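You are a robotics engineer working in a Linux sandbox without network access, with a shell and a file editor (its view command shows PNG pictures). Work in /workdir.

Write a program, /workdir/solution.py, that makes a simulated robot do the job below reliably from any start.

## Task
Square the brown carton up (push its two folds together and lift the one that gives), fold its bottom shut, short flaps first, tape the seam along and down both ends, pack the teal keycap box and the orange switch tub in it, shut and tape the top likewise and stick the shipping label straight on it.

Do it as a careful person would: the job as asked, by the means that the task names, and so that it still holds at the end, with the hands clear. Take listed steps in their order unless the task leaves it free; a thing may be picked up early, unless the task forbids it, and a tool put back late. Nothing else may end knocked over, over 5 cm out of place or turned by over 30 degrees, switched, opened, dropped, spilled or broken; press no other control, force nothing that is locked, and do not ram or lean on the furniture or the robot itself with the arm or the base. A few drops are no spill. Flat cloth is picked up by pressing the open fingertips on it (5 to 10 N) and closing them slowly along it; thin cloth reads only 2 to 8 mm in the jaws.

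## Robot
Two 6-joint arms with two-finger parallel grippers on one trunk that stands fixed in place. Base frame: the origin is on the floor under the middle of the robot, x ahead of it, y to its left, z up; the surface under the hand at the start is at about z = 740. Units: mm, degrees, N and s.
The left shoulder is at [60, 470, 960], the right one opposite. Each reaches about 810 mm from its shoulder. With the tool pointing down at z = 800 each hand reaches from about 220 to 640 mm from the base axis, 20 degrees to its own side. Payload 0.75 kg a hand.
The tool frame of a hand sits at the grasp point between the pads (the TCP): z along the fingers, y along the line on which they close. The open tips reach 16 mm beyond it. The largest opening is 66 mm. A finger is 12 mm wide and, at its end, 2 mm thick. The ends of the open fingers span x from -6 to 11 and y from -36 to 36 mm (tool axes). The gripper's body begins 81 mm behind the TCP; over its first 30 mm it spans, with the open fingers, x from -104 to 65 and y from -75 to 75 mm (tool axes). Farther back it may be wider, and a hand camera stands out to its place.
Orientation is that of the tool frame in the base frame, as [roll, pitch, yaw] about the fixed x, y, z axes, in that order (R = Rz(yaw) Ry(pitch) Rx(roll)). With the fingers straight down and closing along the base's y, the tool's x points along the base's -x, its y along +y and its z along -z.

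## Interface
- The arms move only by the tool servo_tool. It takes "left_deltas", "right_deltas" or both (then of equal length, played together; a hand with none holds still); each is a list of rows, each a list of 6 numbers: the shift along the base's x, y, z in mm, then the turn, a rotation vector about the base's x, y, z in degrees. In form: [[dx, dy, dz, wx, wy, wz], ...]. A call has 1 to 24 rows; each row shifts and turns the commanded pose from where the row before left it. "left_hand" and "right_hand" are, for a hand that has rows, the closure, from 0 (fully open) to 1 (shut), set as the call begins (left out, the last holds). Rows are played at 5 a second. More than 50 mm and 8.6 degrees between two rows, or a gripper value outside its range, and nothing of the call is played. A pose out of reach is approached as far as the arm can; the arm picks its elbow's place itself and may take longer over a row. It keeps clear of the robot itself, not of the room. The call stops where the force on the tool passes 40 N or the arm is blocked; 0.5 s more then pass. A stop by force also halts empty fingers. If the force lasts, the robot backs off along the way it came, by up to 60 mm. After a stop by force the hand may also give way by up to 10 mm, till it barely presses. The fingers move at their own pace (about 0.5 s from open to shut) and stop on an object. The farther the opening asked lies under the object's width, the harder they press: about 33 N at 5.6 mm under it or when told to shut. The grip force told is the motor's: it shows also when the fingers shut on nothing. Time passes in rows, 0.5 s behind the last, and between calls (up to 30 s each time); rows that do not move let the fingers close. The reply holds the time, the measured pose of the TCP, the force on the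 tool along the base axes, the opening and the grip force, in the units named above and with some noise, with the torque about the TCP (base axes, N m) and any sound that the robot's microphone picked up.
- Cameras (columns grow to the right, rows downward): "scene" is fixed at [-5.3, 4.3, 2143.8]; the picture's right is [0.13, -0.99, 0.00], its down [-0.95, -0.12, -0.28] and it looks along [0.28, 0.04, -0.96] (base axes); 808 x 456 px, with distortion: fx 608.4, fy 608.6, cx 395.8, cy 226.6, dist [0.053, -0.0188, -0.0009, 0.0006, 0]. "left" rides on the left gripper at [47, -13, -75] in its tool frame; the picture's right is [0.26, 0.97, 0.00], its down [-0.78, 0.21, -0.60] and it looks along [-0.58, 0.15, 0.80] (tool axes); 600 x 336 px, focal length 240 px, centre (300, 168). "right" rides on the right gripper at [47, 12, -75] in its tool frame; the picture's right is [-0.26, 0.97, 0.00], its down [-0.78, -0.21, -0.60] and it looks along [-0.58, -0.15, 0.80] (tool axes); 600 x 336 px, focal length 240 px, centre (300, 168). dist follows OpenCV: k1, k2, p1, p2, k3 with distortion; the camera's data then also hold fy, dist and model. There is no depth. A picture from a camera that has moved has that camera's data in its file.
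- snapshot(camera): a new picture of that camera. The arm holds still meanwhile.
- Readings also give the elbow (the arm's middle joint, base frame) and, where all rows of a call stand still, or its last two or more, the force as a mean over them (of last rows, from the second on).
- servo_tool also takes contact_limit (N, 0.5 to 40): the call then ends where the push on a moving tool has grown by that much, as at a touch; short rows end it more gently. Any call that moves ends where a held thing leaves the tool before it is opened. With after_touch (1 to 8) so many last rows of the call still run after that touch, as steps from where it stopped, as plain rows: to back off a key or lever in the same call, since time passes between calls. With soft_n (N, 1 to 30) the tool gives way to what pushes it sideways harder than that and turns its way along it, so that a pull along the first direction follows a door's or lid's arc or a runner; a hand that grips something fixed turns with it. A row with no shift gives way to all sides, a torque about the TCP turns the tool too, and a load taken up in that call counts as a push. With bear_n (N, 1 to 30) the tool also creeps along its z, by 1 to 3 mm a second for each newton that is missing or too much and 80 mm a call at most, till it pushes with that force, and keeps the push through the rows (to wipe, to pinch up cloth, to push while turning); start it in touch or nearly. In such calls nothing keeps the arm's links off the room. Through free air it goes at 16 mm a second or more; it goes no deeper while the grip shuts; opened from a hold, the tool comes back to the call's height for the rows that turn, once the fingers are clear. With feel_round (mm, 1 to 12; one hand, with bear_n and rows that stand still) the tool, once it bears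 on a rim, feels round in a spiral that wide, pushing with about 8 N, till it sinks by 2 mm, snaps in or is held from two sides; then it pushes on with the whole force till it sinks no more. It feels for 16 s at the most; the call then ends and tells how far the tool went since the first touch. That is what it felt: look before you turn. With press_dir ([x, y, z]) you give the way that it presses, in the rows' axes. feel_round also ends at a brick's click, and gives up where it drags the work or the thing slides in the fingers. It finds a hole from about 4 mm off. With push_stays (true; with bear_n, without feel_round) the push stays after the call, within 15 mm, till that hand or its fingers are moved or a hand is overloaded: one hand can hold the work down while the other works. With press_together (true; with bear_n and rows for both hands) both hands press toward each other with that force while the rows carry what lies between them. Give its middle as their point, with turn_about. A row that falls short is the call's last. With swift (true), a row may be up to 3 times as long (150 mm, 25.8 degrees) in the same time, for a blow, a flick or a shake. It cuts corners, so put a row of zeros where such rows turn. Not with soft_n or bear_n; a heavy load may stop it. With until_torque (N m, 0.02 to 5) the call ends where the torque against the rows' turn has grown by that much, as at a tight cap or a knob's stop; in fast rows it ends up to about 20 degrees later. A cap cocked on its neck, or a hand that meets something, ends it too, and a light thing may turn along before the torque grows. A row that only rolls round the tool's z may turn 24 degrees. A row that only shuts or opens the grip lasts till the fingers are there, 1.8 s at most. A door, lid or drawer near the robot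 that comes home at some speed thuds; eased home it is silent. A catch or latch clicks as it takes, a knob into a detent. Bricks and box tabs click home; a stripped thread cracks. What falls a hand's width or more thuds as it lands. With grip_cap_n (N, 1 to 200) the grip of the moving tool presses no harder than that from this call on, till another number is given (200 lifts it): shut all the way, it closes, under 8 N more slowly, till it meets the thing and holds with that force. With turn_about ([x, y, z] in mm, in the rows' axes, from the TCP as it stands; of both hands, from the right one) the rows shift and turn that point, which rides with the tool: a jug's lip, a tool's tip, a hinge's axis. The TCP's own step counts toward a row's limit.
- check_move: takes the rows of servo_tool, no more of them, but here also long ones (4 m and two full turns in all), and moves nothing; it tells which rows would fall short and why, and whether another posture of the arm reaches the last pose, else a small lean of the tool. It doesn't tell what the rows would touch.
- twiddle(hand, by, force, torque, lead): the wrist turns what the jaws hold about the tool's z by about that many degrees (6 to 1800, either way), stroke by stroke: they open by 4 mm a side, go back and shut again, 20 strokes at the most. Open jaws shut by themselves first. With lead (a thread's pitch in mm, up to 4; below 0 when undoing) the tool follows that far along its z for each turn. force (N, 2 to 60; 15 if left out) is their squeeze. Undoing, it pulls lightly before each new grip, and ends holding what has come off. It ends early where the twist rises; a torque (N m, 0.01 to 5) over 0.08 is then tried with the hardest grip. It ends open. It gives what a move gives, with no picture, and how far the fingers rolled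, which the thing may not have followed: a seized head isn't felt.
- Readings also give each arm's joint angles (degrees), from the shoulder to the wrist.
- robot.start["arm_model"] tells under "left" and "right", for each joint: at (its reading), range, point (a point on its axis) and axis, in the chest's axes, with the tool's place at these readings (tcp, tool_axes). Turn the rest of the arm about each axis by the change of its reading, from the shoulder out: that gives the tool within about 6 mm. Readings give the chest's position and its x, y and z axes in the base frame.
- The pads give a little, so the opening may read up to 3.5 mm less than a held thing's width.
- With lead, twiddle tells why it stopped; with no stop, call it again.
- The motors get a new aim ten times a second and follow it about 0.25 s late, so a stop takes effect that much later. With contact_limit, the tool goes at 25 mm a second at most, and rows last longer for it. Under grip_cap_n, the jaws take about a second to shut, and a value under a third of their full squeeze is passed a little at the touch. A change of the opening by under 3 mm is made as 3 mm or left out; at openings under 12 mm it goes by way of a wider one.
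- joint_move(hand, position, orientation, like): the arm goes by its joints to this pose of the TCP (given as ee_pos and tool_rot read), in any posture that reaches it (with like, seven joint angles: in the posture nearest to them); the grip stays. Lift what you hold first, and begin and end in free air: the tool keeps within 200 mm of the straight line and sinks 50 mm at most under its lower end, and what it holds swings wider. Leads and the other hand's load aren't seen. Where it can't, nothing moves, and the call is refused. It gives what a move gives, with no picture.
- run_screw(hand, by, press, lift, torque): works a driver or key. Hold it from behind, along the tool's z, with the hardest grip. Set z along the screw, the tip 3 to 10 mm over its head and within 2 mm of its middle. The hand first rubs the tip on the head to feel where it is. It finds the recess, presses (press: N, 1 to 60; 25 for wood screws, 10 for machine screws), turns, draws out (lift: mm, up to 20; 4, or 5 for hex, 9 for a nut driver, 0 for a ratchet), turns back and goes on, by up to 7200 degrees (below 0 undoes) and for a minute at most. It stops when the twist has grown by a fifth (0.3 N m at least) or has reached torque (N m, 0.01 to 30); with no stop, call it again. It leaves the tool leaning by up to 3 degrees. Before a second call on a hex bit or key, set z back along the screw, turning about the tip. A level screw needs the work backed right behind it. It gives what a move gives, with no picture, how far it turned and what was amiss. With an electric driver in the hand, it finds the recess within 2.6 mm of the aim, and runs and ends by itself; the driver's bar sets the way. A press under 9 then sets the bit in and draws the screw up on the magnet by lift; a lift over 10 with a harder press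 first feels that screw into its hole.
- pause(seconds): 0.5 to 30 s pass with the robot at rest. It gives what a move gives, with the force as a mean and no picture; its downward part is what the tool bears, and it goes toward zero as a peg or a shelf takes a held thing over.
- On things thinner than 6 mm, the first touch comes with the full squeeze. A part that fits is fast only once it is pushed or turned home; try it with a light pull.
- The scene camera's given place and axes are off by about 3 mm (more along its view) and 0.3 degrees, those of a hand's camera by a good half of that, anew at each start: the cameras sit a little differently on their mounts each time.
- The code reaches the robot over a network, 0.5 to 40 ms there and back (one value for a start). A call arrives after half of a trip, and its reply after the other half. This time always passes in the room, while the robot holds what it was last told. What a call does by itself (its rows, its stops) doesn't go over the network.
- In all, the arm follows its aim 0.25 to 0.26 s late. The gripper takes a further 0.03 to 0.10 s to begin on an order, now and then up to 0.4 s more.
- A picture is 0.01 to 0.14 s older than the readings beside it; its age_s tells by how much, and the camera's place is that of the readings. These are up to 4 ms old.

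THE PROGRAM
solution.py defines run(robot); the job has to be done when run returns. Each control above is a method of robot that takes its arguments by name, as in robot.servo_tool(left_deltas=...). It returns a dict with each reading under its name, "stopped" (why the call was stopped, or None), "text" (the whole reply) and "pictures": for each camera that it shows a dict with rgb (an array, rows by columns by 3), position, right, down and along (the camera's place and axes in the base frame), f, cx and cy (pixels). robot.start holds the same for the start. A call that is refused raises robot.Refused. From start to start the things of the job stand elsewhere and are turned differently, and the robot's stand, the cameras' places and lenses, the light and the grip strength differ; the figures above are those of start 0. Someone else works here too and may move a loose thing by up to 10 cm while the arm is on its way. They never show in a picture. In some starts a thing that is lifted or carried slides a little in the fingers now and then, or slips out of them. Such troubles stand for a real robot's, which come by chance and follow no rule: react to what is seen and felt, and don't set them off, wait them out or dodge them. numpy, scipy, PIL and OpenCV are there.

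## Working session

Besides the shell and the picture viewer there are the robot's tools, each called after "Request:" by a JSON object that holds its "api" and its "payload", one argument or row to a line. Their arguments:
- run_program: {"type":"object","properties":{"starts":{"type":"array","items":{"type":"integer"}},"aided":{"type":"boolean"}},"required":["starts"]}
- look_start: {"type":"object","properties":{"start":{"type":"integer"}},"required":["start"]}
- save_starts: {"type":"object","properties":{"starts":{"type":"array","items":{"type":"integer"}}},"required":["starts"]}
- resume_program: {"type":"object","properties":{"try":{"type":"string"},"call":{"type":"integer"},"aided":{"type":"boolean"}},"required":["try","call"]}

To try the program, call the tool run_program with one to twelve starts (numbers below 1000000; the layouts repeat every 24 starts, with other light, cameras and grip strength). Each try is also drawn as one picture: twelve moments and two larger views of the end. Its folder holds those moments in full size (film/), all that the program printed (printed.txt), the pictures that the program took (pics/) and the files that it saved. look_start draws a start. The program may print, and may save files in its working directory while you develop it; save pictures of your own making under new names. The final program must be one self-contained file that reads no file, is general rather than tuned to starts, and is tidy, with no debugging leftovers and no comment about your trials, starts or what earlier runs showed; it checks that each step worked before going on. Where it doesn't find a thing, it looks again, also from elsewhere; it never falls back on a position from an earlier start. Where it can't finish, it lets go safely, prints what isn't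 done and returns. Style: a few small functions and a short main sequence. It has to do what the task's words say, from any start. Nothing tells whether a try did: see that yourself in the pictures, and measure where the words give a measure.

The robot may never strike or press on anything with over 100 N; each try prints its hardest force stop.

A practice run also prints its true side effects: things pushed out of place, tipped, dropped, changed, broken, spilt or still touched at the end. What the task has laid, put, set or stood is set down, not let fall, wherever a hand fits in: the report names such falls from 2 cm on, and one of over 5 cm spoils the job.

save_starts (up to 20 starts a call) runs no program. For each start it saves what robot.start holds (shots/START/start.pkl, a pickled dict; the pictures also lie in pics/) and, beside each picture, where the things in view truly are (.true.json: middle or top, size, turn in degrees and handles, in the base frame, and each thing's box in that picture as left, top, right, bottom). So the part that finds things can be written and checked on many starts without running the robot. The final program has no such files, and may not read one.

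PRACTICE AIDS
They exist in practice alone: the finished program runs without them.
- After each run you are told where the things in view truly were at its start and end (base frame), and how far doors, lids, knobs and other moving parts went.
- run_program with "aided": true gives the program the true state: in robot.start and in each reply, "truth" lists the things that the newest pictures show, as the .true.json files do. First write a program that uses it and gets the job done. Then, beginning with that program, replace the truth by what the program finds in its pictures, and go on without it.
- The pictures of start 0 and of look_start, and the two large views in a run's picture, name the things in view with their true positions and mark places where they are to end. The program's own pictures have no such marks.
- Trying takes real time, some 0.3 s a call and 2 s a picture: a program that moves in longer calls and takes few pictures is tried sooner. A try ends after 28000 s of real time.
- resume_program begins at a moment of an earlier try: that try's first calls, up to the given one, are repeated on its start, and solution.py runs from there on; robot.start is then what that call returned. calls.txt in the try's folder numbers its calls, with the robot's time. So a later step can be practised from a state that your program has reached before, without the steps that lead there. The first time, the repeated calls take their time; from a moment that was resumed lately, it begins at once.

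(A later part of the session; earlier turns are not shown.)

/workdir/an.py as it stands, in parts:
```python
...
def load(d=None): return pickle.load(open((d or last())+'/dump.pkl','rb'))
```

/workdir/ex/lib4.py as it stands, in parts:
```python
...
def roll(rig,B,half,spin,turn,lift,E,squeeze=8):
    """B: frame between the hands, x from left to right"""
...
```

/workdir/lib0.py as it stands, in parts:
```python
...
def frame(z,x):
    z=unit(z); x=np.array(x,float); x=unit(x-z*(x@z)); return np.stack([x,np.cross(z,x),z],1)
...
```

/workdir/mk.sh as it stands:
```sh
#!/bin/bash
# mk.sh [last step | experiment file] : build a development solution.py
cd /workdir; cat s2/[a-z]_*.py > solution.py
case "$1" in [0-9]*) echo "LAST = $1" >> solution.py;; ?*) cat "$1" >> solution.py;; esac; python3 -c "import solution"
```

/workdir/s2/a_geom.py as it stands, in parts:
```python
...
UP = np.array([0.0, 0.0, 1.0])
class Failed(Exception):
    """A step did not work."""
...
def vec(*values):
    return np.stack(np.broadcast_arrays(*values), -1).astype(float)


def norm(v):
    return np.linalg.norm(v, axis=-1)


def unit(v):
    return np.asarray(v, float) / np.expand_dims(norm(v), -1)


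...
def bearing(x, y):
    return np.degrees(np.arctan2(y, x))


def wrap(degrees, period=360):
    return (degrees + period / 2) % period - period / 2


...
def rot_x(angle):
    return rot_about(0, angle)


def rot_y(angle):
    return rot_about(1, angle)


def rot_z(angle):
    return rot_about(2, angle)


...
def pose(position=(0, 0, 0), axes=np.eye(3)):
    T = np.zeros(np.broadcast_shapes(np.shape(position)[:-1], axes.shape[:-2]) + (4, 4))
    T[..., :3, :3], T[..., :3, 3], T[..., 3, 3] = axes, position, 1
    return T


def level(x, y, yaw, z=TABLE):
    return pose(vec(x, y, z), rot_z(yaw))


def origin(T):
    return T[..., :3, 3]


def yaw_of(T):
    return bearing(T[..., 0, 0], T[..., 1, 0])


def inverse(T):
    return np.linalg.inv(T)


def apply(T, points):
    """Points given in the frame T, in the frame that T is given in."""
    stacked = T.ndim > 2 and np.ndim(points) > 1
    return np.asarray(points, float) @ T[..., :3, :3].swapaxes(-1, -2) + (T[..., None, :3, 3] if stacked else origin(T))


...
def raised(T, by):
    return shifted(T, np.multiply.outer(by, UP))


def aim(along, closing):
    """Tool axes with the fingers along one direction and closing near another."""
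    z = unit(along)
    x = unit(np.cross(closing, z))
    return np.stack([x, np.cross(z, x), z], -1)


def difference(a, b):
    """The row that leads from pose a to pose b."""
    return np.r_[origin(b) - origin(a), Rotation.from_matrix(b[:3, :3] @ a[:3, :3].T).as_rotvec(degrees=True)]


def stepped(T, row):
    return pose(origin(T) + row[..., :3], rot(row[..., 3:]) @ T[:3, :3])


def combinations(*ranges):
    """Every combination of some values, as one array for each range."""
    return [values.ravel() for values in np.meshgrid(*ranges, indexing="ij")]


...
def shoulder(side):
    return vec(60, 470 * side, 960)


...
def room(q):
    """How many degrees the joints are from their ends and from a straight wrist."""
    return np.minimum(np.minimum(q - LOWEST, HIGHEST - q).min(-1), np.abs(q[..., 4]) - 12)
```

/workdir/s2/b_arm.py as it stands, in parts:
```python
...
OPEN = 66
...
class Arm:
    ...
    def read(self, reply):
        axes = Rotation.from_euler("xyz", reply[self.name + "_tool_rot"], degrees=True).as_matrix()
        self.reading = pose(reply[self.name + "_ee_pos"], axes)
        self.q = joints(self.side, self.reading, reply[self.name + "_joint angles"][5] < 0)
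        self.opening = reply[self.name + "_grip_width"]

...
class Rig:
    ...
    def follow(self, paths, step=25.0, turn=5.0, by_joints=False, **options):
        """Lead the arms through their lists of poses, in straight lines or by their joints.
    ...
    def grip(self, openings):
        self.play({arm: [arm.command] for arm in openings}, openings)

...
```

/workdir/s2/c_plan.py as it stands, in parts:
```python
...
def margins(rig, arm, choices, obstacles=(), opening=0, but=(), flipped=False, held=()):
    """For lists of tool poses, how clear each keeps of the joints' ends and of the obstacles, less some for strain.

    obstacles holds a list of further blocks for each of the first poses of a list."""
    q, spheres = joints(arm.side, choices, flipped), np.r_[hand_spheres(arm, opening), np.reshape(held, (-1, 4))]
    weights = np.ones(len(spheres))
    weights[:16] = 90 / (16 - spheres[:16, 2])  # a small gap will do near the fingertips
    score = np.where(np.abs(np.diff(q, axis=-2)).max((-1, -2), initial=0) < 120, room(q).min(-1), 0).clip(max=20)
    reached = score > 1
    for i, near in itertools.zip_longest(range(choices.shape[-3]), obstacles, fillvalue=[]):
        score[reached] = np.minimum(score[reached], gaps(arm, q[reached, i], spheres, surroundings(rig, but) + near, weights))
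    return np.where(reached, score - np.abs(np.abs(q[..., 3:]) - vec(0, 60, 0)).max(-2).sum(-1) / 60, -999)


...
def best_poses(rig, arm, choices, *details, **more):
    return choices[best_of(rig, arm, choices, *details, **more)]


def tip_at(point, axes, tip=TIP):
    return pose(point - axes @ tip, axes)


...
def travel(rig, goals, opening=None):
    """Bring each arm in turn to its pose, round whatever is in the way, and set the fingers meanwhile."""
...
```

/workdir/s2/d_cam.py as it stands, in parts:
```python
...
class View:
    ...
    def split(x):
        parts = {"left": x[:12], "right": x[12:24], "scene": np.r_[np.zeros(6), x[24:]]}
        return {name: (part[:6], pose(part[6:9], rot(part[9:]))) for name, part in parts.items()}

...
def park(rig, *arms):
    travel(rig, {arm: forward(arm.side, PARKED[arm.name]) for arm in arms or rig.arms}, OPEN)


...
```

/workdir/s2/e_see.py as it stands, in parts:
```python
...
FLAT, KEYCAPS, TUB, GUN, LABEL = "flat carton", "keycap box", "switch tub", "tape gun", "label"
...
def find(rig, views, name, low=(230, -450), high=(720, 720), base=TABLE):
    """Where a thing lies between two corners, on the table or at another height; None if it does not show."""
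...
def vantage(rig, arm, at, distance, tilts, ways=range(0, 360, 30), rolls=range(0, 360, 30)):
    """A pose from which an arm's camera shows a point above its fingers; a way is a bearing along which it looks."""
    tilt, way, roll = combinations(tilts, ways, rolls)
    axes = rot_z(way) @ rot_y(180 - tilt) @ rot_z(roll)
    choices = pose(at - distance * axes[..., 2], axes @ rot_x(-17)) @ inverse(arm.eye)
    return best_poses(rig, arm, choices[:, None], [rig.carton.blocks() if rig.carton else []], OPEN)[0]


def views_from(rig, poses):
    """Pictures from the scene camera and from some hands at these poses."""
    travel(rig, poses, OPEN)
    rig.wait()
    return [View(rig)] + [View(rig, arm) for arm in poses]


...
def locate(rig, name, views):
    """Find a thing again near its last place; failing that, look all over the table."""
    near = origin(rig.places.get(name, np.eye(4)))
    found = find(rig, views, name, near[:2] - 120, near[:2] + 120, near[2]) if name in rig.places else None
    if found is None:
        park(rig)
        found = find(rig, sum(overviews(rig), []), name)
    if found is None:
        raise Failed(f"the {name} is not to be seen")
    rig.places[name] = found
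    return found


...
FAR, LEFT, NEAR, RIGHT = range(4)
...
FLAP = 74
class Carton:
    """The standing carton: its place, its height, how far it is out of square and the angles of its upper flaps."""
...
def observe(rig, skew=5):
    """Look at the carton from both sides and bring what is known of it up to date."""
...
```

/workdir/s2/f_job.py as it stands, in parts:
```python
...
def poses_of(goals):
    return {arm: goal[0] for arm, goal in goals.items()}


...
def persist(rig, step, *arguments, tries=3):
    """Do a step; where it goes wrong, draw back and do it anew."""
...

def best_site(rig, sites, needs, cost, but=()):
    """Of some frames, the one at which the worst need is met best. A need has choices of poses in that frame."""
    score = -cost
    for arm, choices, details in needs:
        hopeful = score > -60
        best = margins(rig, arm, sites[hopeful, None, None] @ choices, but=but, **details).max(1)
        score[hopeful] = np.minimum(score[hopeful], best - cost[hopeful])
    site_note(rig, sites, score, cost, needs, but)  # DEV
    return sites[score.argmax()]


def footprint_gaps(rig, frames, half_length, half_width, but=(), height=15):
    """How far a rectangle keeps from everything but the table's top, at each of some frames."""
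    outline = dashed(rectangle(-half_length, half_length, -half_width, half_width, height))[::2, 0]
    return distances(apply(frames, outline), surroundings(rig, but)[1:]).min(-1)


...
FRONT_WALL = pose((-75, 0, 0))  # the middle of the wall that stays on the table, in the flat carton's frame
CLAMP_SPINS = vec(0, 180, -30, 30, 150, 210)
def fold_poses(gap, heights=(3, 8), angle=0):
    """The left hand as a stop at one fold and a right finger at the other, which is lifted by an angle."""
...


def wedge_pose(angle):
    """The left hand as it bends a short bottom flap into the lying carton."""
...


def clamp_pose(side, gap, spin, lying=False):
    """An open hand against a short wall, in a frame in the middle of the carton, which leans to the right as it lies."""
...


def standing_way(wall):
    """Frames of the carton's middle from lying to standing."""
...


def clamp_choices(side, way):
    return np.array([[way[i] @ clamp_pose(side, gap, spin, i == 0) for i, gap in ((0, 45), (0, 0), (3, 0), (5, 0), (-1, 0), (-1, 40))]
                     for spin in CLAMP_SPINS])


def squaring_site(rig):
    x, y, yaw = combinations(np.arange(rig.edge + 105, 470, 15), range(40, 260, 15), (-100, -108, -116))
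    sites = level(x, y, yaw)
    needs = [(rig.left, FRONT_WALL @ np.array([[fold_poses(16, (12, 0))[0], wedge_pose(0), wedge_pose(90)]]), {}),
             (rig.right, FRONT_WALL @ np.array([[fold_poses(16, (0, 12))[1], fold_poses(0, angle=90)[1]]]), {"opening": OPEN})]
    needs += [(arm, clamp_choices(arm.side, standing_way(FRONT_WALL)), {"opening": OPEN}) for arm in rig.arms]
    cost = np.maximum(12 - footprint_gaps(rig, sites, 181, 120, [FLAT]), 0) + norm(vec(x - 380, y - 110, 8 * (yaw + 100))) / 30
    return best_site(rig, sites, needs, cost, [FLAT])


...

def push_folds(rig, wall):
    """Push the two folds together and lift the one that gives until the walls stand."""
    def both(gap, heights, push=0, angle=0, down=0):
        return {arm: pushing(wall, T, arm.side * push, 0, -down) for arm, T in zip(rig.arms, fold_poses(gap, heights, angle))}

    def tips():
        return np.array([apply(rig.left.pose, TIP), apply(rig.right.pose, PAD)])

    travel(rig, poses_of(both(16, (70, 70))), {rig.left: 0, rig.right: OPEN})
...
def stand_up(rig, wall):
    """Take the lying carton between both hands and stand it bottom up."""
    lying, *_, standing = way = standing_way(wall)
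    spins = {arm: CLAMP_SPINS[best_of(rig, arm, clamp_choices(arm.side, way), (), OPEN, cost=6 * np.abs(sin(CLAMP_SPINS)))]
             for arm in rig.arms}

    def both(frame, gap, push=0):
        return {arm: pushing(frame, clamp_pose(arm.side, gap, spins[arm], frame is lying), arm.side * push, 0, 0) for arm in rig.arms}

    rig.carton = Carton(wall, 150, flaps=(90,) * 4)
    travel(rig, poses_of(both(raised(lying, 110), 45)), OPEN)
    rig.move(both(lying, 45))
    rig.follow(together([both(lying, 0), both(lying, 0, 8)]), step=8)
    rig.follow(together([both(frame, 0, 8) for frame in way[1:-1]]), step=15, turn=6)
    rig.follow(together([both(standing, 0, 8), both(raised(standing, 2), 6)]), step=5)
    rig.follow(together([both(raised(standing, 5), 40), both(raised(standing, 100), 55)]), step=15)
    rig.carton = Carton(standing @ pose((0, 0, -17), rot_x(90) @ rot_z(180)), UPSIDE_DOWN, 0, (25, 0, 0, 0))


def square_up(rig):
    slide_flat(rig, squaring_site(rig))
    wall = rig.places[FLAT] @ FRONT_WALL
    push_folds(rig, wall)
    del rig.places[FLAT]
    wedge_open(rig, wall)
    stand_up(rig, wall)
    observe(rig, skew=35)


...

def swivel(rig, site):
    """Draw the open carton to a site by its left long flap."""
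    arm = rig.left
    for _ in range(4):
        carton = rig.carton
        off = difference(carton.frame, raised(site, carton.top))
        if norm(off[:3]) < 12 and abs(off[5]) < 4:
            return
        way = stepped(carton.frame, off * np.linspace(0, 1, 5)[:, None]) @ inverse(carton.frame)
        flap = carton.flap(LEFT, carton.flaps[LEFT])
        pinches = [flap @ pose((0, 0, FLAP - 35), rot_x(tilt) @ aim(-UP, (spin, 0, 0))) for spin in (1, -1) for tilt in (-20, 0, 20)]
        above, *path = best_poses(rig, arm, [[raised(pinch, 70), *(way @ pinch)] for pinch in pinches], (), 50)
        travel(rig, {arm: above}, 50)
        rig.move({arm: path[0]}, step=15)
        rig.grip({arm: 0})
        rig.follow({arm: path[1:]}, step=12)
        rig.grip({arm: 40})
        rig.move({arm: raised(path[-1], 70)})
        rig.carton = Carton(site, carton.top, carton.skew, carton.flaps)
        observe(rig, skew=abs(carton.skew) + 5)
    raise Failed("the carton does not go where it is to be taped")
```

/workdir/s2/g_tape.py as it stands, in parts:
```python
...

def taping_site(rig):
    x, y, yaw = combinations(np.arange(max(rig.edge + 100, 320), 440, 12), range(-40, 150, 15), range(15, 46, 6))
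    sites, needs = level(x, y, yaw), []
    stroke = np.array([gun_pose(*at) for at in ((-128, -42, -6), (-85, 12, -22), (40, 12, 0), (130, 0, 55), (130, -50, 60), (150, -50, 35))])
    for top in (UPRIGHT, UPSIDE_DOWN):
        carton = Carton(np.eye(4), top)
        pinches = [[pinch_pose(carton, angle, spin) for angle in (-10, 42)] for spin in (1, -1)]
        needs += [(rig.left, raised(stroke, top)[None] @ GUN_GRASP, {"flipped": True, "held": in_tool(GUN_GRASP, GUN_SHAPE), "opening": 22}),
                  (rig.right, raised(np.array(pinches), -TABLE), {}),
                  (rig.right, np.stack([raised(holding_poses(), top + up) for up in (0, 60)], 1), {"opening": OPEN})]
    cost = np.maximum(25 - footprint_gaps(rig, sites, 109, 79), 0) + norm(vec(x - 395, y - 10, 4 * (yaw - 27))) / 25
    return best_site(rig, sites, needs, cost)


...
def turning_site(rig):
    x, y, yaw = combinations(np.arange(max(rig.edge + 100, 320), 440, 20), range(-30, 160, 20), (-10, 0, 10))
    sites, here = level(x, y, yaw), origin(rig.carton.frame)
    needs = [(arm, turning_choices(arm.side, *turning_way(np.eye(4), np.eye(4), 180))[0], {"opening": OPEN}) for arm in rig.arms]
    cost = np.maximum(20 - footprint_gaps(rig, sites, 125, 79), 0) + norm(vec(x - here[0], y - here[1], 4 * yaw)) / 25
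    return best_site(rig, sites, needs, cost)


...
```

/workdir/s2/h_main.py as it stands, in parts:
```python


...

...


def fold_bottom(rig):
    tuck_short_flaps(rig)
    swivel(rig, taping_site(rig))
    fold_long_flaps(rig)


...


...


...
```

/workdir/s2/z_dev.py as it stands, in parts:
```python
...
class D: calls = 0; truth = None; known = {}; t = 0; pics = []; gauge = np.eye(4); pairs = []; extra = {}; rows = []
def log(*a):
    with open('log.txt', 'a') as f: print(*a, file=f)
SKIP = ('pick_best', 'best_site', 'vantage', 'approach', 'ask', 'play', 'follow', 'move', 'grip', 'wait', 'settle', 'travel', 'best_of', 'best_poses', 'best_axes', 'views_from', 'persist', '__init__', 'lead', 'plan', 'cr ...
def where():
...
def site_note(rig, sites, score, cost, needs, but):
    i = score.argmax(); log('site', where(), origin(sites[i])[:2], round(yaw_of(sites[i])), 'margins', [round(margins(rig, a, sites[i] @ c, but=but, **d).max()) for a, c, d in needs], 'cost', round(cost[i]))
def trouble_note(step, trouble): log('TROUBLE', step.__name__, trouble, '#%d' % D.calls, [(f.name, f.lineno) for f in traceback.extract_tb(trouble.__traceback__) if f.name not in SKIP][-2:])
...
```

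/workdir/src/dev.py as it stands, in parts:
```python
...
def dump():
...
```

```bash
cd /workdir && python3 - <<'EOF'
s=open('s2/f_job.py').read()
a=s.index('def best_site('); b=s.index('def footprint_gaps')
s=s[:a]+'''def site_scores(rig, sites, needs, cost, but=()):
    """For some frames, how well the worst need is met there. A need has choices of poses in that frame."""
    score = -cost
    for arm, choices, details in needs:
        hopeful = score > -60
        best = margins(rig, arm, sites[hopeful, None, None] @ choices, but=but, **details).max(1)
        score[hopeful] = np.minimum(score[hopeful], best - cost[hopeful])
    site_note(rig, sites, score, cost, needs, but)  # DEV
    return score


def better_site(rig, scores_at, here, *ranges):
    """The best of all sites in some ranges of x, y and yaw; None if the present place is about as good."""
    sites = np.r_[[here], level(*combinations(*ranges))]
    scores = scores_at(rig, sites)
    return sites[scores.argmax()] if scores[0] < min(scores.max() - 3, 4) else None


def remoteness(sites, x, y, yaw, per_degree):
    return norm(vec(origin(sites)[:, 0] - x, origin(sites)[:, 1] - y, per_degree * wrap(yaw_of(sites) - yaw))) / 25


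'''+s[b:]
a=s.index('def squaring_site'); b=s.index('def push_folds')
s=s[:a]+'''def squaring_scores(rig, sites):
    needs = [(rig.left, FRONT_WALL @ np.array([[fold_poses(16, (12, 0))[0], wedge_pose(0), wedge_pose(90)]]), {}),
             (rig.right, FRONT_WALL @ np.array([[fold_poses(16, (0, 12))[1], fold_poses(0, angle=90)[1]]]), {"opening": OPEN})]
    needs += [(arm, clamp_choices(arm.side, standing_way(FRONT_WALL)), {"opening": OPEN}) for arm in rig.arms]
    cramped = np.maximum(12 - np.minimum(footprint_gaps(rig, sites, 181, 120, [FLAT]), origin(sites)[:, 0] - rig.edge - 90), 0)
    return site_scores(rig, sites, needs, cramped + remoteness(sites, 380, 110, -100, 7), [FLAT])


PRESS_POINTS = vec(*combinations((-155, 15, 155), (-90, 0, 90)), 9)  # on the flat carton


def press_pose(arm, points):
    """The shut hand on level things, leaning a little so that it reaches far."""
    way = bearing(*np.moveaxis(points - shoulder(arm.side), -1, 0)[:2])
    return tip_at(points, rot_z(way) @ rot_y(-12) @ rot_z(-way) @ rot_y(180))


def press_pairs(rig, frames):
    """For poses of the flat carton: with which pairs of points under the left and right hands it can be turned."""
    points = apply(frames, PRESS_POINTS)
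    left, right = ((norm(points - shoulder(arm.side) + 211 * UP) < 630) & (points[..., 0] > rig.edge + 15) for arm in rig.arms)
    apart = points[..., :, None, :] - points[..., None, :, :]
    return left[..., :, None] & right[..., None, :] & (apart[..., 1] > 130) & (norm(apart) > 220)


def sliding_way(rig, start, goal):
    """Poses through which the flat carton can slide to a goal without touching anything."""
    start, goal = (np.r_[origin(T)[:2], yaw_of(T)] for T in (start, goal))
    start[2] = goal[2] + wrap(start[2] - goal[2])
    states = vec(*np.meshgrid(goal[0] + 15 * np.arange(-6, 20), goal[1] + 15 * np.arange(-14, 26),
                              np.linspace(goal[2], start[2], int(abs(start[2] - goal[2]) / 9) + 2), indexing="ij"))
    frames = level(*np.moveaxis(states, -1, 0))
    clear = np.minimum(footprint_gaps(rig, frames, 181, 120, [FLAT]), states[..., 0] - rig.edge - 50)
    toll, turnable = 1 + np.maximum(20 - clear, 0) ** 2 / 30, press_pairs(rig, frames).any((-1, -2))
    moves, rest = np.array(list(itertools.product((-1, 0, 1), repeat=3))), np.full(np.add(clear.shape, 2), 1e9)
    rest[7, 15, 1] = 0
    for _ in range(70):
        ahead = np.array([np.roll(rest, -move, (0, 1, 2))[1:-1, 1:-1, 1:-1] + toll * (norm(move) or 1e6) + 500 * abs(move[2]) * ~turnable
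                          for move in moves])
        rest[1:-1, 1:-1, 1:-1] = np.minimum(rest[1:-1, 1:-1, 1:-1], ahead.min(0))
    cells = [np.unravel_index(norm((states - start) * (1, 1, 100)).argmin(), clear.shape)]
    while cells[-1] != (6, 14, 0) and len(cells) < 70:
        cells.append(tuple(cells[-1] + moves[ahead[(slice(None), *cells[-1])].argmin()]))
    log('slide clearance', min(clear[cell] for cell in cells).round(), len(cells), [states[cell].round() for cell in cells[::5]])  # DEV
    return level(*np.array([start] + [states[cell] for cell in cells[1:] or cells]).T)


def slide_flat(rig, way):
    """Slide the flat carton along the first stretch of a way: with two fingertips, or straight with one."""
    lengths = np.cumprod(press_pairs(rig, way), 0).sum(0)
    apart = norm(PRESS_POINTS[:, None] - PRESS_POINTS)
    pair = np.unravel_index((lengths * (apart + 200)).argmax(), lengths.shape)
    straight = np.sum(np.abs(yaw_of(way) - yaw_of(way[0])) < 0.01)
    if lengths[pair] > straight or straight < 2:
        points = {arm: apply(way[:max(lengths[pair], 2)], PRESS_POINTS[i]) for arm, i in zip(rig.arms, pair)}
    else:
        points = {rig.left: apply(way[:straight], (15, 0, 9))}
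        park(rig, rig.right)
    paths = {arm: press_pose(arm, along) for arm, along in points.items()}
    travel(rig, {arm: raised(path[0], 60) for arm, path in paths.items()}, 0)
    rig.move({arm: raised(path[0], 14) for arm, path in paths.items()}, step=15)
    rig.move({arm: (path[0], -8 * UP) for arm, path in paths.items()}, step=7)
    rig.follow({arm: [(b, 3 * unit(origin(b) - origin(a) + 1e-6) - 8 * UP) for a, b in zip(path, path[1:])]
                for arm, path in paths.items()}, step=14, batch=12)
    rig.follow({arm: [(path[-1], -8 * UP), raised(path[-1], 15), raised(path[-1], 70)] for arm, path in paths.items()})
    rig.places[FLAT] = way[len(paths[rig.left]) - 1]


def place_flat(rig):
    """Bring the flat carton to where both hands can square it up."""
    for _ in range(8):
        park(rig, rig.right)
        place = locate(rig, FLAT, views_from(rig, {rig.left: vantage(rig, rig.left, origin(rig.places[FLAT]), 400, (10, 25))}))
        site = better_site(rig, squaring_scores, place, np.arange(rig.edge + 105, 470, 15), range(40, 260, 15), (-92, -100, -108, -116))
        if site is None:
            return place
        slide_flat(rig, sliding_way(rig, place, site))
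    raise Failed("the flat carton does not slide to a free place")


'''+s[b:]
s=s.replace('''    slide_flat(rig, squaring_site(rig))
    wall = rig.places[FLAT] @ FRONT_WALL
''','''    wall = persist(rig, place_flat) @ FRONT_WALL
''')
a=s.index('def swivel(')
s=s[:a]+'''def swivel(rig):
    """Draw the open carton by its left long flap to where it can be taped."""
    arm = rig.left
    for _ in range(5):
        carton = rig.carton
        site = better_site(rig, taping_scores, raised(carton.frame, -carton.top),
                           np.arange(max(rig.edge + 100, 320), 440, 12), range(-40, 150, 15), range(15, 46, 6))
        if site is None:
            return
        off = difference(carton.frame, raised(site, carton.top))
        way = stepped(carton.frame, off * np.linspace(0, 1, 5)[:, None]) @ inverse(carton.frame)
        flap = carton.flap(LEFT, carton.flaps[LEFT])
        pinches = [flap @ pose((0, 0, FLAP - 35), rot_x(tilt) @ aim(-UP, (spin, 0, 0))) for spin in (1, -1) for tilt in (-20, 0, 20)]
        above, *path = best_poses(rig, arm, [[raised(pinch, 70), *(way @ pinch)] for pinch in pinches], (), 50)
        travel(rig, {arm: above}, 50)
        rig.move({arm: path[0]}, step=15)
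        rig.grip({arm: 0})
        rig.follow({arm: path[1:]}, step=12)
        rig.grip({arm: 40})
        rig.move({arm: raised(path[-1], 70)})
        rig.carton = Carton(site, carton.top, carton.skew, carton.flaps)
        observe(rig, skew=abs(carton.skew) + 5)
    raise Failed("the carton does not go where it is to be taped")
'''
open('s2/f_job.py','w').write(s)

s=open('s2/g_tape.py').read()
s=s.replace('''def taping_site(rig):
    x, y, yaw = combinations(np.arange(max(rig.edge + 100, 320), 440, 12), range(-40, 150, 15), range(15, 46, 6))
    sites, needs = level(x, y, yaw), []
''','''def taping_scores(rig, sites):
    needs = []
''')
s=s.replace('''    cost = np.maximum(25 - footprint_gaps(rig, sites, 109, 79), 0) + norm(vec(x - 395, y - 10, 4 * (yaw - 27))) / 25
    return best_site(rig, sites, needs, cost)''','''    cramped = np.maximum(25 - np.minimum(footprint_gaps(rig, sites, 109, 79), origin(sites)[:, 0] - rig.edge - 65), 0)
    return site_scores(rig, sites, needs, cramped + remoteness(sites, 395, 10, 27, 4))''')
s=s.replace('''    cost = np.maximum(20 - footprint_gaps(rig, sites, 125, 79), 0) + norm(vec(x - here[0], y - here[1], 4 * yaw)) / 25
    return best_site(rig, sites, needs, cost)''','''    cramped = np.maximum(20 - footprint_gaps(rig, sites, 125, 79), 0)
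    return sites[site_scores(rig, sites, needs, cramped + remoteness(sites, *origin(rig.carton.frame)[:2], 0, 4)).argmax()]''')
s=s.replace('''    x, y, yaw = combinations(np.arange(max(rig.edge + 100, 320), 440, 20), range(-30, 160, 20), (-10, 0, 10))
    sites, here = level(x, y, yaw), origin(rig.carton.frame)
''','''    sites = level(*combinations(np.arange(max(rig.edge + 100, 320), 440, 20), range(-30, 160, 20), (-10, 0, 10)))
''')
open('s2/g_tape.py','w').write(s)
s=open('s2/h_main.py').read()
s=s.replace("swivel(rig, taping_site(rig))","swivel(rig)")
open('s2/h_main.py','w').write(s)
s=open('s2/z_dev.py').read()
s=s.replace("'best_site', ","'site_scores', 'better_site', ")
s=s.replace("'cost', round(cost[i]))","'score', round(score[i]), 'here', round(score[0]))")
open('s2/z_dev.py','w').write(s)
s=open('s2/e_see.py').read()
s=s.replace('''    near = origin(rig.places.get(name, np.eye(4)))
    found = find(rig, views, name, near[:2] - 120, near[:2] + 120, near[2]) if name in rig.places else None
''','''    near, stray = origin(rig.places.get(name, np.eye(4))), 300 if name == FLAT else 140
    found = find(rig, views, name, near[:2] - stray, near[:2] + stray, near[2]) if name in rig.places else None
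''')
open('s2/e_see.py','w').write(s)
EOF
cat > getlay.py <<'EOF'
import glob,pickle,os
for d in sorted(glob.glob('runs/*_start*')):
    s=int(d.split('start')[-1])%24
    for f in glob.glob(d+'/state_*.pkl'):
        try: D=pickle.load(open(f,'rb'))
        except Exception: continue
        if D.get('name')=='survey' and 'rig' in D and not os.path.exists('lay/%d.pkl'%s): pickle.dump({k:D['rig'][k] for k in ('edge','furniture','clutter','places')},open('lay/%d.pkl'%s,'wb')); print(s,end=' ')
EOF
LAST=3 python3 dry.py 2 1 8 17 13 21 | cut -c1-220 | sed 's/array(//g; s/\.,/,/g; s/  */ /g'
```

```text
start 2 edge 294.0
 site squaring_scores:1199 [399. 70.] -100 margins [16, 9, 11, 11] score -2 here -1021
 slide clearance 23.0 14 [[ 519, 265, -173.]), [ 459, 190, -165.]), [ 399, 115, -124.])]
 site squaring_scores:1199 [399. 70.] -100 margins [16, 9, 11, 11] score -2 here -1020
 slide clearance 23.0 10 [[ 474, 205, -173.]), [ 414, 130, -133.])]
 site squaring_scores:1199 [399. 70.] -100 margins [16, 9, 11, 11] score -2 here -2
 calls 83 cpu 2 
start 1 edge 194.0
 site squaring_scores:1199 [374. 85.] -100 margins [16, 5, 12, 11] score -1 here -1033
 slide clearance -11.0 8 [[419, 130, -52.]), [389, 115, -84.])]
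 site squaring_scores:1199 [374. 85.] -100 margins [16, 5, 12, 11] score -1 here -1
 calls 74 cpu 1 
start 8 edge 250.0
 site squaring_scores:1199 [370. 85.] -100 margins [16, 7, 12, 11] score -1 here -1031
 slide clearance 19.0 16 [[475, 175, 14.]), [415, 160, -21.]), [400, 130, -56.]), [ 370, 85, -100.])]
 site squaring_scores:1199 [370. 85.] -100 margins [16, 7, 12, 11] score -1 here -94
 slide clearance 19.0 13 [[445, 175, -12.]), [415, 145, -39.]), [370, 85, -82.])]
 [72.4 72.1 24.6 0. 71.3 72.4]
 TROUBLE place_flat the right arm does not reach [255. 143. 765.] #38 [('rows_needed', 255), ('leg', 248)]
place_flat: the right arm does not reach [255. 143. 765.]; trying again
 site squaring_scores:1199 [370. 85.] -100 margins [16, 7, 12, 11] score -1 here -94
 slide clearance 19.0 13 [[445, 175, -12.]), [415, 145, -39.]), [370, 85, -82.])]
 [72.4 72.1 24.6 0. 71.3 72.4]
 TROUBLE place_flat the right arm does not reach [255. 143. 765.] #50 [('rows_needed', 255), ('leg', 248)]
place_flat: the right arm does not reach [255. 143. 765.]; trying again
 site squaring_scores:1199 [370. 85.] -100 margins [16, 7, 12, 11] score -1 here -94
 slide clearance 19.0 13 [[445, 175, -12.]), [415, 145, -39.]), [370, 85, -82.])]
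 [72.4 72.1 24.6 0. 71.3 72.4]
 TROUBLE place_flat the right arm does not reach [255. 143. 765.] #62 [('rows_needed', 255), ('leg', 248)]
 TROUBLE square_up the right arm does not reach [255. 143. 765.] #62 [('rows_needed', 255), ('leg', 248)]
 calls 62 cpu 3 
start 17 edge 250.0
 site squaring_scores:1199 [370. 85.] -100 margins [16, 7, 12, 11] score -1 here -1011
 slide clearance 15.0 17 [[ 490, 325, -116.]), [ 415, 250, -116.]), [ 400, 175, -108.]), [ 370, 100, -100.])]
 site squaring_scores:1199 [370. 85.] -100 margins [16, 7, 12, 11] score -1 here -1005
 slide clearance 34.0 10 [[ 415, 220, -116.]), [ 370, 145, -100.])]
 [ 32. 14.3 142.3 0.3 11.4 31.6]
 TROUBLE place_flat the left arm does not reach [308. 315. 765.] #37 [('rows_needed', 255), ('leg', 248)]
place_flat: the left arm does not reach [308. 315. 765.]; trying again
 site squaring_scores:1199 [370. 85.] -100 margins [16, 7, 12, 11] score -1 here -1005
 slide clearance 34.0 10 [[ 415, 220, -116.]), [ 370, 145, -100.])]
 [ 32. 14.3 142.3 0.3 11.4 31.6]
 TROUBLE place_flat the left arm does not reach [308. 315. 765.] #49 [('rows_needed', 255), ('leg', 248)]
place_flat: the left arm does not reach [308. 315. 765.]; trying again
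 site squaring_scores:1199 [370. 85.] -100 margins [16, 7, 12, 11] score -1 here -1005
 slide clearance 34.0 10 [[ 415, 220, -116.]), [ 370, 145, -100.])]
 [ 32. 14.3 142.3 0.3 11.4 31.6]
 TROUBLE place_flat the left arm does not reach [308. 315. 765.] #61 [('rows_needed', 255), ('leg', 248)]
 TROUBLE square_up the left arm does not reach [308. 315. 765.] #61 [('rows_needed', 255), ('leg', 248)]
 calls 61 cpu 1 
start 13 edge 194.0
 site squaring_scores:1199 [314. 100.] -100 margins [15, 9, 11, 10] score -27 here -1009
 slide clearance -12.0 8 [[ 374, 175, -117.]), [ 314, 130, -100.])]
 [ 27.8 11.9 147.4 0.4 8.7 27.4]
 TROUBLE place_flat the left arm does not reach [297. 345. 765.] #38 [('rows_needed', 255), ('leg', 248)]
place_flat: the left arm does not reach [297. 345. 765.]; trying again
 site squaring_scores:1199 [314. 100.] -100 margins [15, 9, 11, 10] score -27 here -1009
 slide clearance -12.0 8 [[ 374, 175, -117.]), [ 314, 130, -100.])]
 [ 27.8 11.9 147.4 0.4 8.7 27.4]
 TROUBLE place_flat the left arm does not reach [297. 345. 765.] #48 [('rows_needed', 255), ('leg', 248)]
place_flat: the left arm does not reach [297. 345. 765.]; trying again
 site squaring_scores:1199 [314. 100.] -100 margins [15, 9, 11, 10] score -27 here -1009
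 slide clearance -12.0 8 [[ 374, 175, -117.]), [ 314, 130, -100.])]
 [ 27.8 11.9 147.4 0.4 8.7 27.4]
 TROUBLE place_flat the left arm does not reach [297. 345. 765.] #58 [('rows_needed', 255), ('leg', 248)]
 TROUBLE square_up the left arm does not reach [297. 345. 765.] #58 [('rows_needed', 255), ('leg', 248)]
 calls 58 cpu 1 carry/l/flat carton:-11 carry/r/flat carton:2
start 21 edge 198.0
 site squaring_scores:1199 [348. 85.] -100 margins [-1, 11, -1, 11] score -3 here -1007
 slide clearance -1.0 3 [[ 333, 100, -103.])]
 site squaring_scores:1199 [348. 85.] -100 margins [-1, 11, -1, 11] score -3 here -3
 plan stand_up:1326 l -5
 [ 1.3 32.9 121.4 82.2 93.7 175.4]
 TROUBLE square_up the left arm does not reach [368. 265. 909.] #78 [('rows_needed', 255), ('leg', 248)]
 calls 78 cpu 1 carry/l/flat carton:-11 carry/r/flat carton:2 slide_flat/l/room:1 wedge_open/l/tape gun:-6
```

```bash
cd /workdir && python3 - <<'EOF'
s=open('s2/f_job.py').read()
a=s.index('PRESS_POINTS = '); b=s.index('def slide_flat')
s=s[:a]+'''PRESS_POINTS = vec(*combinations((-160, -80, 15, 90, 160), (-95, 0, 95)), 9)  # on the flat carton


def press_pose(arm, points):
    """The shut hand on level things, leaning a little so that it reaches both near and far."""
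    x, y, _ = np.moveaxis(points - shoulder(arm.side), -1, 0)
    lean = np.interp(np.hypot(x, y), (250, 600), (8, -12))
    return tip_at(points, rot_z(bearing(x, y)) @ rot_y(lean) @ rot_z(-bearing(x, y)) @ rot_y(180))


def press_pairs(rig, frames, spare=0):
    """For poses of the flat carton: with which pairs of points under the left and right hands it can be turned."""
    points = np.float32(apply(frames, PRESS_POINTS))
    left, right = ((np.abs(norm((points - shoulder(arm.side))[..., :2]) - 440) < 195 - spare) & (points[..., 0] > rig.edge + 8 + spare)
                   for arm in rig.arms)
    return (left[..., :, None] & right[..., None, :] & (points[..., :, None, 1] - points[..., None, :, 1] > 120 + spare)
            & (norm(PRESS_POINTS[:, None] - PRESS_POINTS) > 230))


def sliding_way(rig, start, goal):
    """Poses through which the flat carton can slide to a goal without touching anything."""
    start, goal = (np.r_[origin(T)[:2], yaw_of(T)] for T in (start, goal))
    start[2] = goal[2] + wrap(start[2] - goal[2])
    states = vec(*np.meshgrid(goal[0] + 15 * np.arange(-6, 20), goal[1] + 15 * np.arange(-14, 26),
                              np.linspace(goal[2], start[2], int(abs(start[2] - goal[2]) / 9) + 2), indexing="ij"))
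    frames, moves = level(*np.moveaxis(states, -1, 0)), list(itertools.product((-1, 0, 1), repeat=3))
    clear = np.minimum(footprint_gaps(rig, frames, 181, 120, [FLAT]), states[..., 0] - rig.edge - 50)
    pairs = np.packbits(press_pairs(rig, frames, 12).reshape(*clear.shape, -1), -1)
    tolls = [(1 + np.maximum(20 - clear, 0) ** 2 / 30) * (norm(move) or 1e6)
             + 500 * abs(move[2]) * ~(pairs & np.roll(pairs, np.negative(move), (0, 1, 2))).any(-1) for move in moves]
    rest = np.full(clear.shape, 1e9)
    rest[6, 14, 0] = 0
    for _ in range(70):
        around = np.lib.stride_tricks.sliding_window_view(np.pad(rest, 1, constant_values=1e9), clear.shape)
        ahead = around.reshape(-1, *clear.shape) + tolls
        rest = np.minimum(rest, ahead.min(0))
    cells = [np.unravel_index(norm((states - start) * (1, 1, 100)).argmin(), clear.shape)]
    while rest[cells[-1]] and len(cells) < 70:
        cells.append(tuple(np.add(cells[-1], moves[ahead[(slice(None), *cells[-1])].argmin()])))
    log('slide clearance', min(clear[cell] for cell in cells).round(), len(cells), round(rest[cells[0]]), *[np.int32(states[cell]) for cell in cells[::5]])  # DEV
    return level(*np.array([start] + [states[cell] for cell in cells[1:] or cells]).T)


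'''+s[b:]
s=s.replace('''    if lengths[pair] > straight or straight < 2:
        points = {arm: apply(way[:max(lengths[pair], 2)], PRESS_POINTS[i]) for arm, i in zip(rig.arms, pair)}
    else:
        points = {rig.left: apply(way[:straight], (15, 0, 9))}
        park(rig, rig.right)
''','''    if max(lengths[pair], straight) < 2:
        raise Failed("the flat carton cannot be turned where it lies")
    if lengths[pair] >= straight:
        points = {arm: apply(way[:lengths[pair]], PRESS_POINTS[i]) for arm, i in zip(rig.arms, pair)}
    else:
        points = {rig.left: apply(way[:straight], (15, 0, 9))}
''')
open('s2/f_job.py','w').write(s)
s=open('s2/c_plan.py').read()
s=s.replace('''    score = np.where(np.abs(np.diff(q, axis=-2)).max((-1, -2), initial=0) < 120, room(q).min(-1), 0).clip(max=20)
    reached = score > 1
''','''    score = np.minimum(3 * room(q).min(-1) - 12, 20)
    reached = (room(q).min(-1) > 1.5) & (np.abs(np.diff(q, axis=-2)) < 120).all((-1, -2))
''')
open('s2/c_plan.py','w').write(s)
EOF
python3 dry.py 2 1 8 17 13 21 | cut -c1-220 | sed 's/array(//g; s/\.,/,/g; s/  */ /g; s/margins//; s/_scores:[0-9]*//' | awk '!s[$0]++'
```

```text
start 2 edge 294.0
 site squaring [399. 70.] -100  [16, 18, 11, 11] score -2 here -1021
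 slide clearance 23.0 14 20 [ 519 265 -173] [ 459 190 -165] [ 399 115 -124]
 site squaring [399. 70.] -100  [16, 18, 11, 11] score -2 here -1020
 slide clearance 23.0 10 14 [ 474 205 -173] [ 414 130 -132]
 site squaring [399. 70.] -100  [16, 18, 11, 11] score -2 here -2
 site taping [394. 20.] 27  [14, 10, 20, 17, 2, 20] score 0 here -1009
 site taping [394. 20.] 27  [14, 10, 20, 17, 2, 20] score 0 here 0
 site turning_site:1676 [394. 10.] 0  [14, 14] score 0 here -3
 site taping [394. 20.] 27  [14, 10, 20, 17, 2, 20] score 0 here -1003
 plan pusher:1376 l -9
 calls 389 cpu 8 
start 1 edge 194.0
 site squaring [374. 85.] -100  [16, 6, 12, 11] score -1 here -1033
 slide clearance -11.0 8 51 [419 130 -52] [389 115 -84]
 site squaring [374. 85.] -100  [16, 6, 12, 11] score -1 here -1
 site taping [344. 50.] 33  [1, 6, 20, 17, 0, 20] score -3 here -1009
 site taping [344. 50.] 33  [1, 6, 20, 17, 0, 20] score -3 here -3
 site turning_site:1676 [340. 50.] 0  [14, 14] score 0 here -16
 site taping [344. 50.] 33  [1, 6, 20, 17, 0, 20] score -3 here -1004
 calls 394 cpu 10 
start 8 edge 250.0
 site squaring [370. 85.] -100  [16, 13, 12, 11] score -1 here -1031
 slide clearance 8.0 17 31 [475 175 14] [400 130 -3] [415 115 -47] [370 85 -91]
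 site squaring [370. 85.] -100  [16, 13, 12, 11] score -1 here -1026
 slide clearance 8.0 14 26 [430 130 -3] [415 115 -29] [370 100 -73]
 site squaring [370. 85.] -100  [16, 13, 12, 11] score -1 here -105
 slide clearance 13.0 10 14 [400 115 -20] [385 115 -64]
 site squaring [370. 85.] -100  [16, 13, 12, 11] score -1 here -3
 [ -9.1 19.8 127. 81.3 95.6 -177.2]
 TROUBLE square_up the left arm does not reach [374. 321. 971.] #86 [('rows_needed', 255), ('leg', 248)]
 calls 86 cpu 3 
start 17 edge 250.0
 site squaring [370. 85.] -100  [16, 13, 12, 11] score -1 here -1011
 slide clearance 15.0 17 21 [ 490 325 -115] [ 415 250 -115] [ 400 175 -107] [ 370 100 -100]
 site squaring [370. 85.] -100  [16, 13, 12, 11] score -1 here -1005
 slide clearance 34.0 10 11 [ 415 220 -115] [ 370 145 -100]
 site squaring [370. 85.] -100  [16, 13, 12, 11] score -1 here -1
 site taping [386. 5.] 27  [11, 12, 20, 17, 1, 20] score 0 here -1009
 site taping [386. 5.] 27  [11, 12, 20, 17, 1, 20] score 0 here 0
 site turning_site:1676 [390. 30.] 0  [14, 4] score -1 here -13
 site taping [386. 5.] 27  [11, 12, 20, 17, 1, 20] score 0 here -1003
 plan pusher:1376 l -1
 plan take_label:1752 r -4
 calls 405 cpu 10 
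start 13 edge 194.0
 site squaring [314. 100.] -100  [15, 18, 11, 10] score -27 here -1009
 slide clearance -12.0 8 88 [ 374 175 -117] [ 314 130 -100]
 site squaring [314. 100.] -100  [15, 18, 11, 10] score -27 here -27
 plan stand_up:1331 l -1
 site taping [380. 50.] 27  [9, 12, 20, 17, 13, 20] score -2 here -1010
 site taping [380. 50.] 27  [9, 12, 20, 17, 13, 20] score -2 here -2
 site turning_site:1676 [340. 130.] -10  [4, 0] score -4 here -39
 plan take_between:1685 r 0
 site taping [380. 50.] 27  [9, 12, 20, 17, 13, 20] score -2 here -1007
 plan pusher:1376 l -17
 calls 401 cpu 10 carry/l/flat carton:-11 carry/r/flat carton:2 take_between/r/label:2
start 21 edge 198.0
 plan carry:1104 l 3
 site squaring [348. 40.] -100  [3, 17, 11, 11] score -3 here -1007
 slide clearance -1.0 6 21 [ 333 100 -103] [ 348 40 -100]
 site squaring [348. 40.] -100  [3, 17, 11, 11] score -3 here -3
 site taping [344. 5.] 27  [4, 15, 20, 17, 16, 20] score -2 here -1009
 site taping [344. 5.] 27  [4, 15, 20, 17, 16, 20] score -2 here -2
 site turning_site:1676 [340. 10.] 0  [14, 14] score 0 here -14
 site taping [344. 5.] 27  [4, 15, 20, 17, 16, 20] score -2 here -1004
 plan take_label:1752 r 0
 calls 406 cpu 10 carry/l/flat carton:-11 carry/r/flat carton:2 wedge_open/l/tape gun:-1
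```

```bash
cd /workdir && python3 - <<'EOF'
s=open('s2/f_job.py').read()
s=s.replace('''    return np.array([[way[i] @ clamp_pose(side, gap, spin, i == 0) for i, gap in ((0, 45), (0, 0), (3, 0), (5, 0), (-1, 0), (-1, 40))]
                     for spin in CLAMP_SPINS])''','''    stations = (1, 45), (0, 45), (0, 0), (3, 0), (5, 0), (-1, 0), (-1, 40), (-3, 50)
    return np.array([[way[i] @ clamp_pose(side, gap, spin, i == 0) for i, gap in stations] for spin in CLAMP_SPINS])''')
s=s.replace("    travel(rig, poses_of(both(raised(lying, 110), 45)), OPEN)","    travel(rig, poses_of(both(way[1], 45)), OPEN)")
s=s.replace("both(raised(standing, 100), 55)]), step=15)","both(way[-3], 50)]), step=15)")
open('s2/f_job.py','w').write(s)
EOF
python3 dry.py 8 21 | cut -c1-220 | grep -v "site\|slide"; ./mk.sh
```

```text
start 8 edge 250.0
    plan pusher:1376 l -1
    calls 410 cpu 11 
start 21 edge 198.0
    plan carry:1104 l 3
    plan take_label:1752 r 0
    calls 407 cpu 10 carry/l/flat carton:-11 carry/r/flat carton:2 wedge_open/l/tape gun:-1
```

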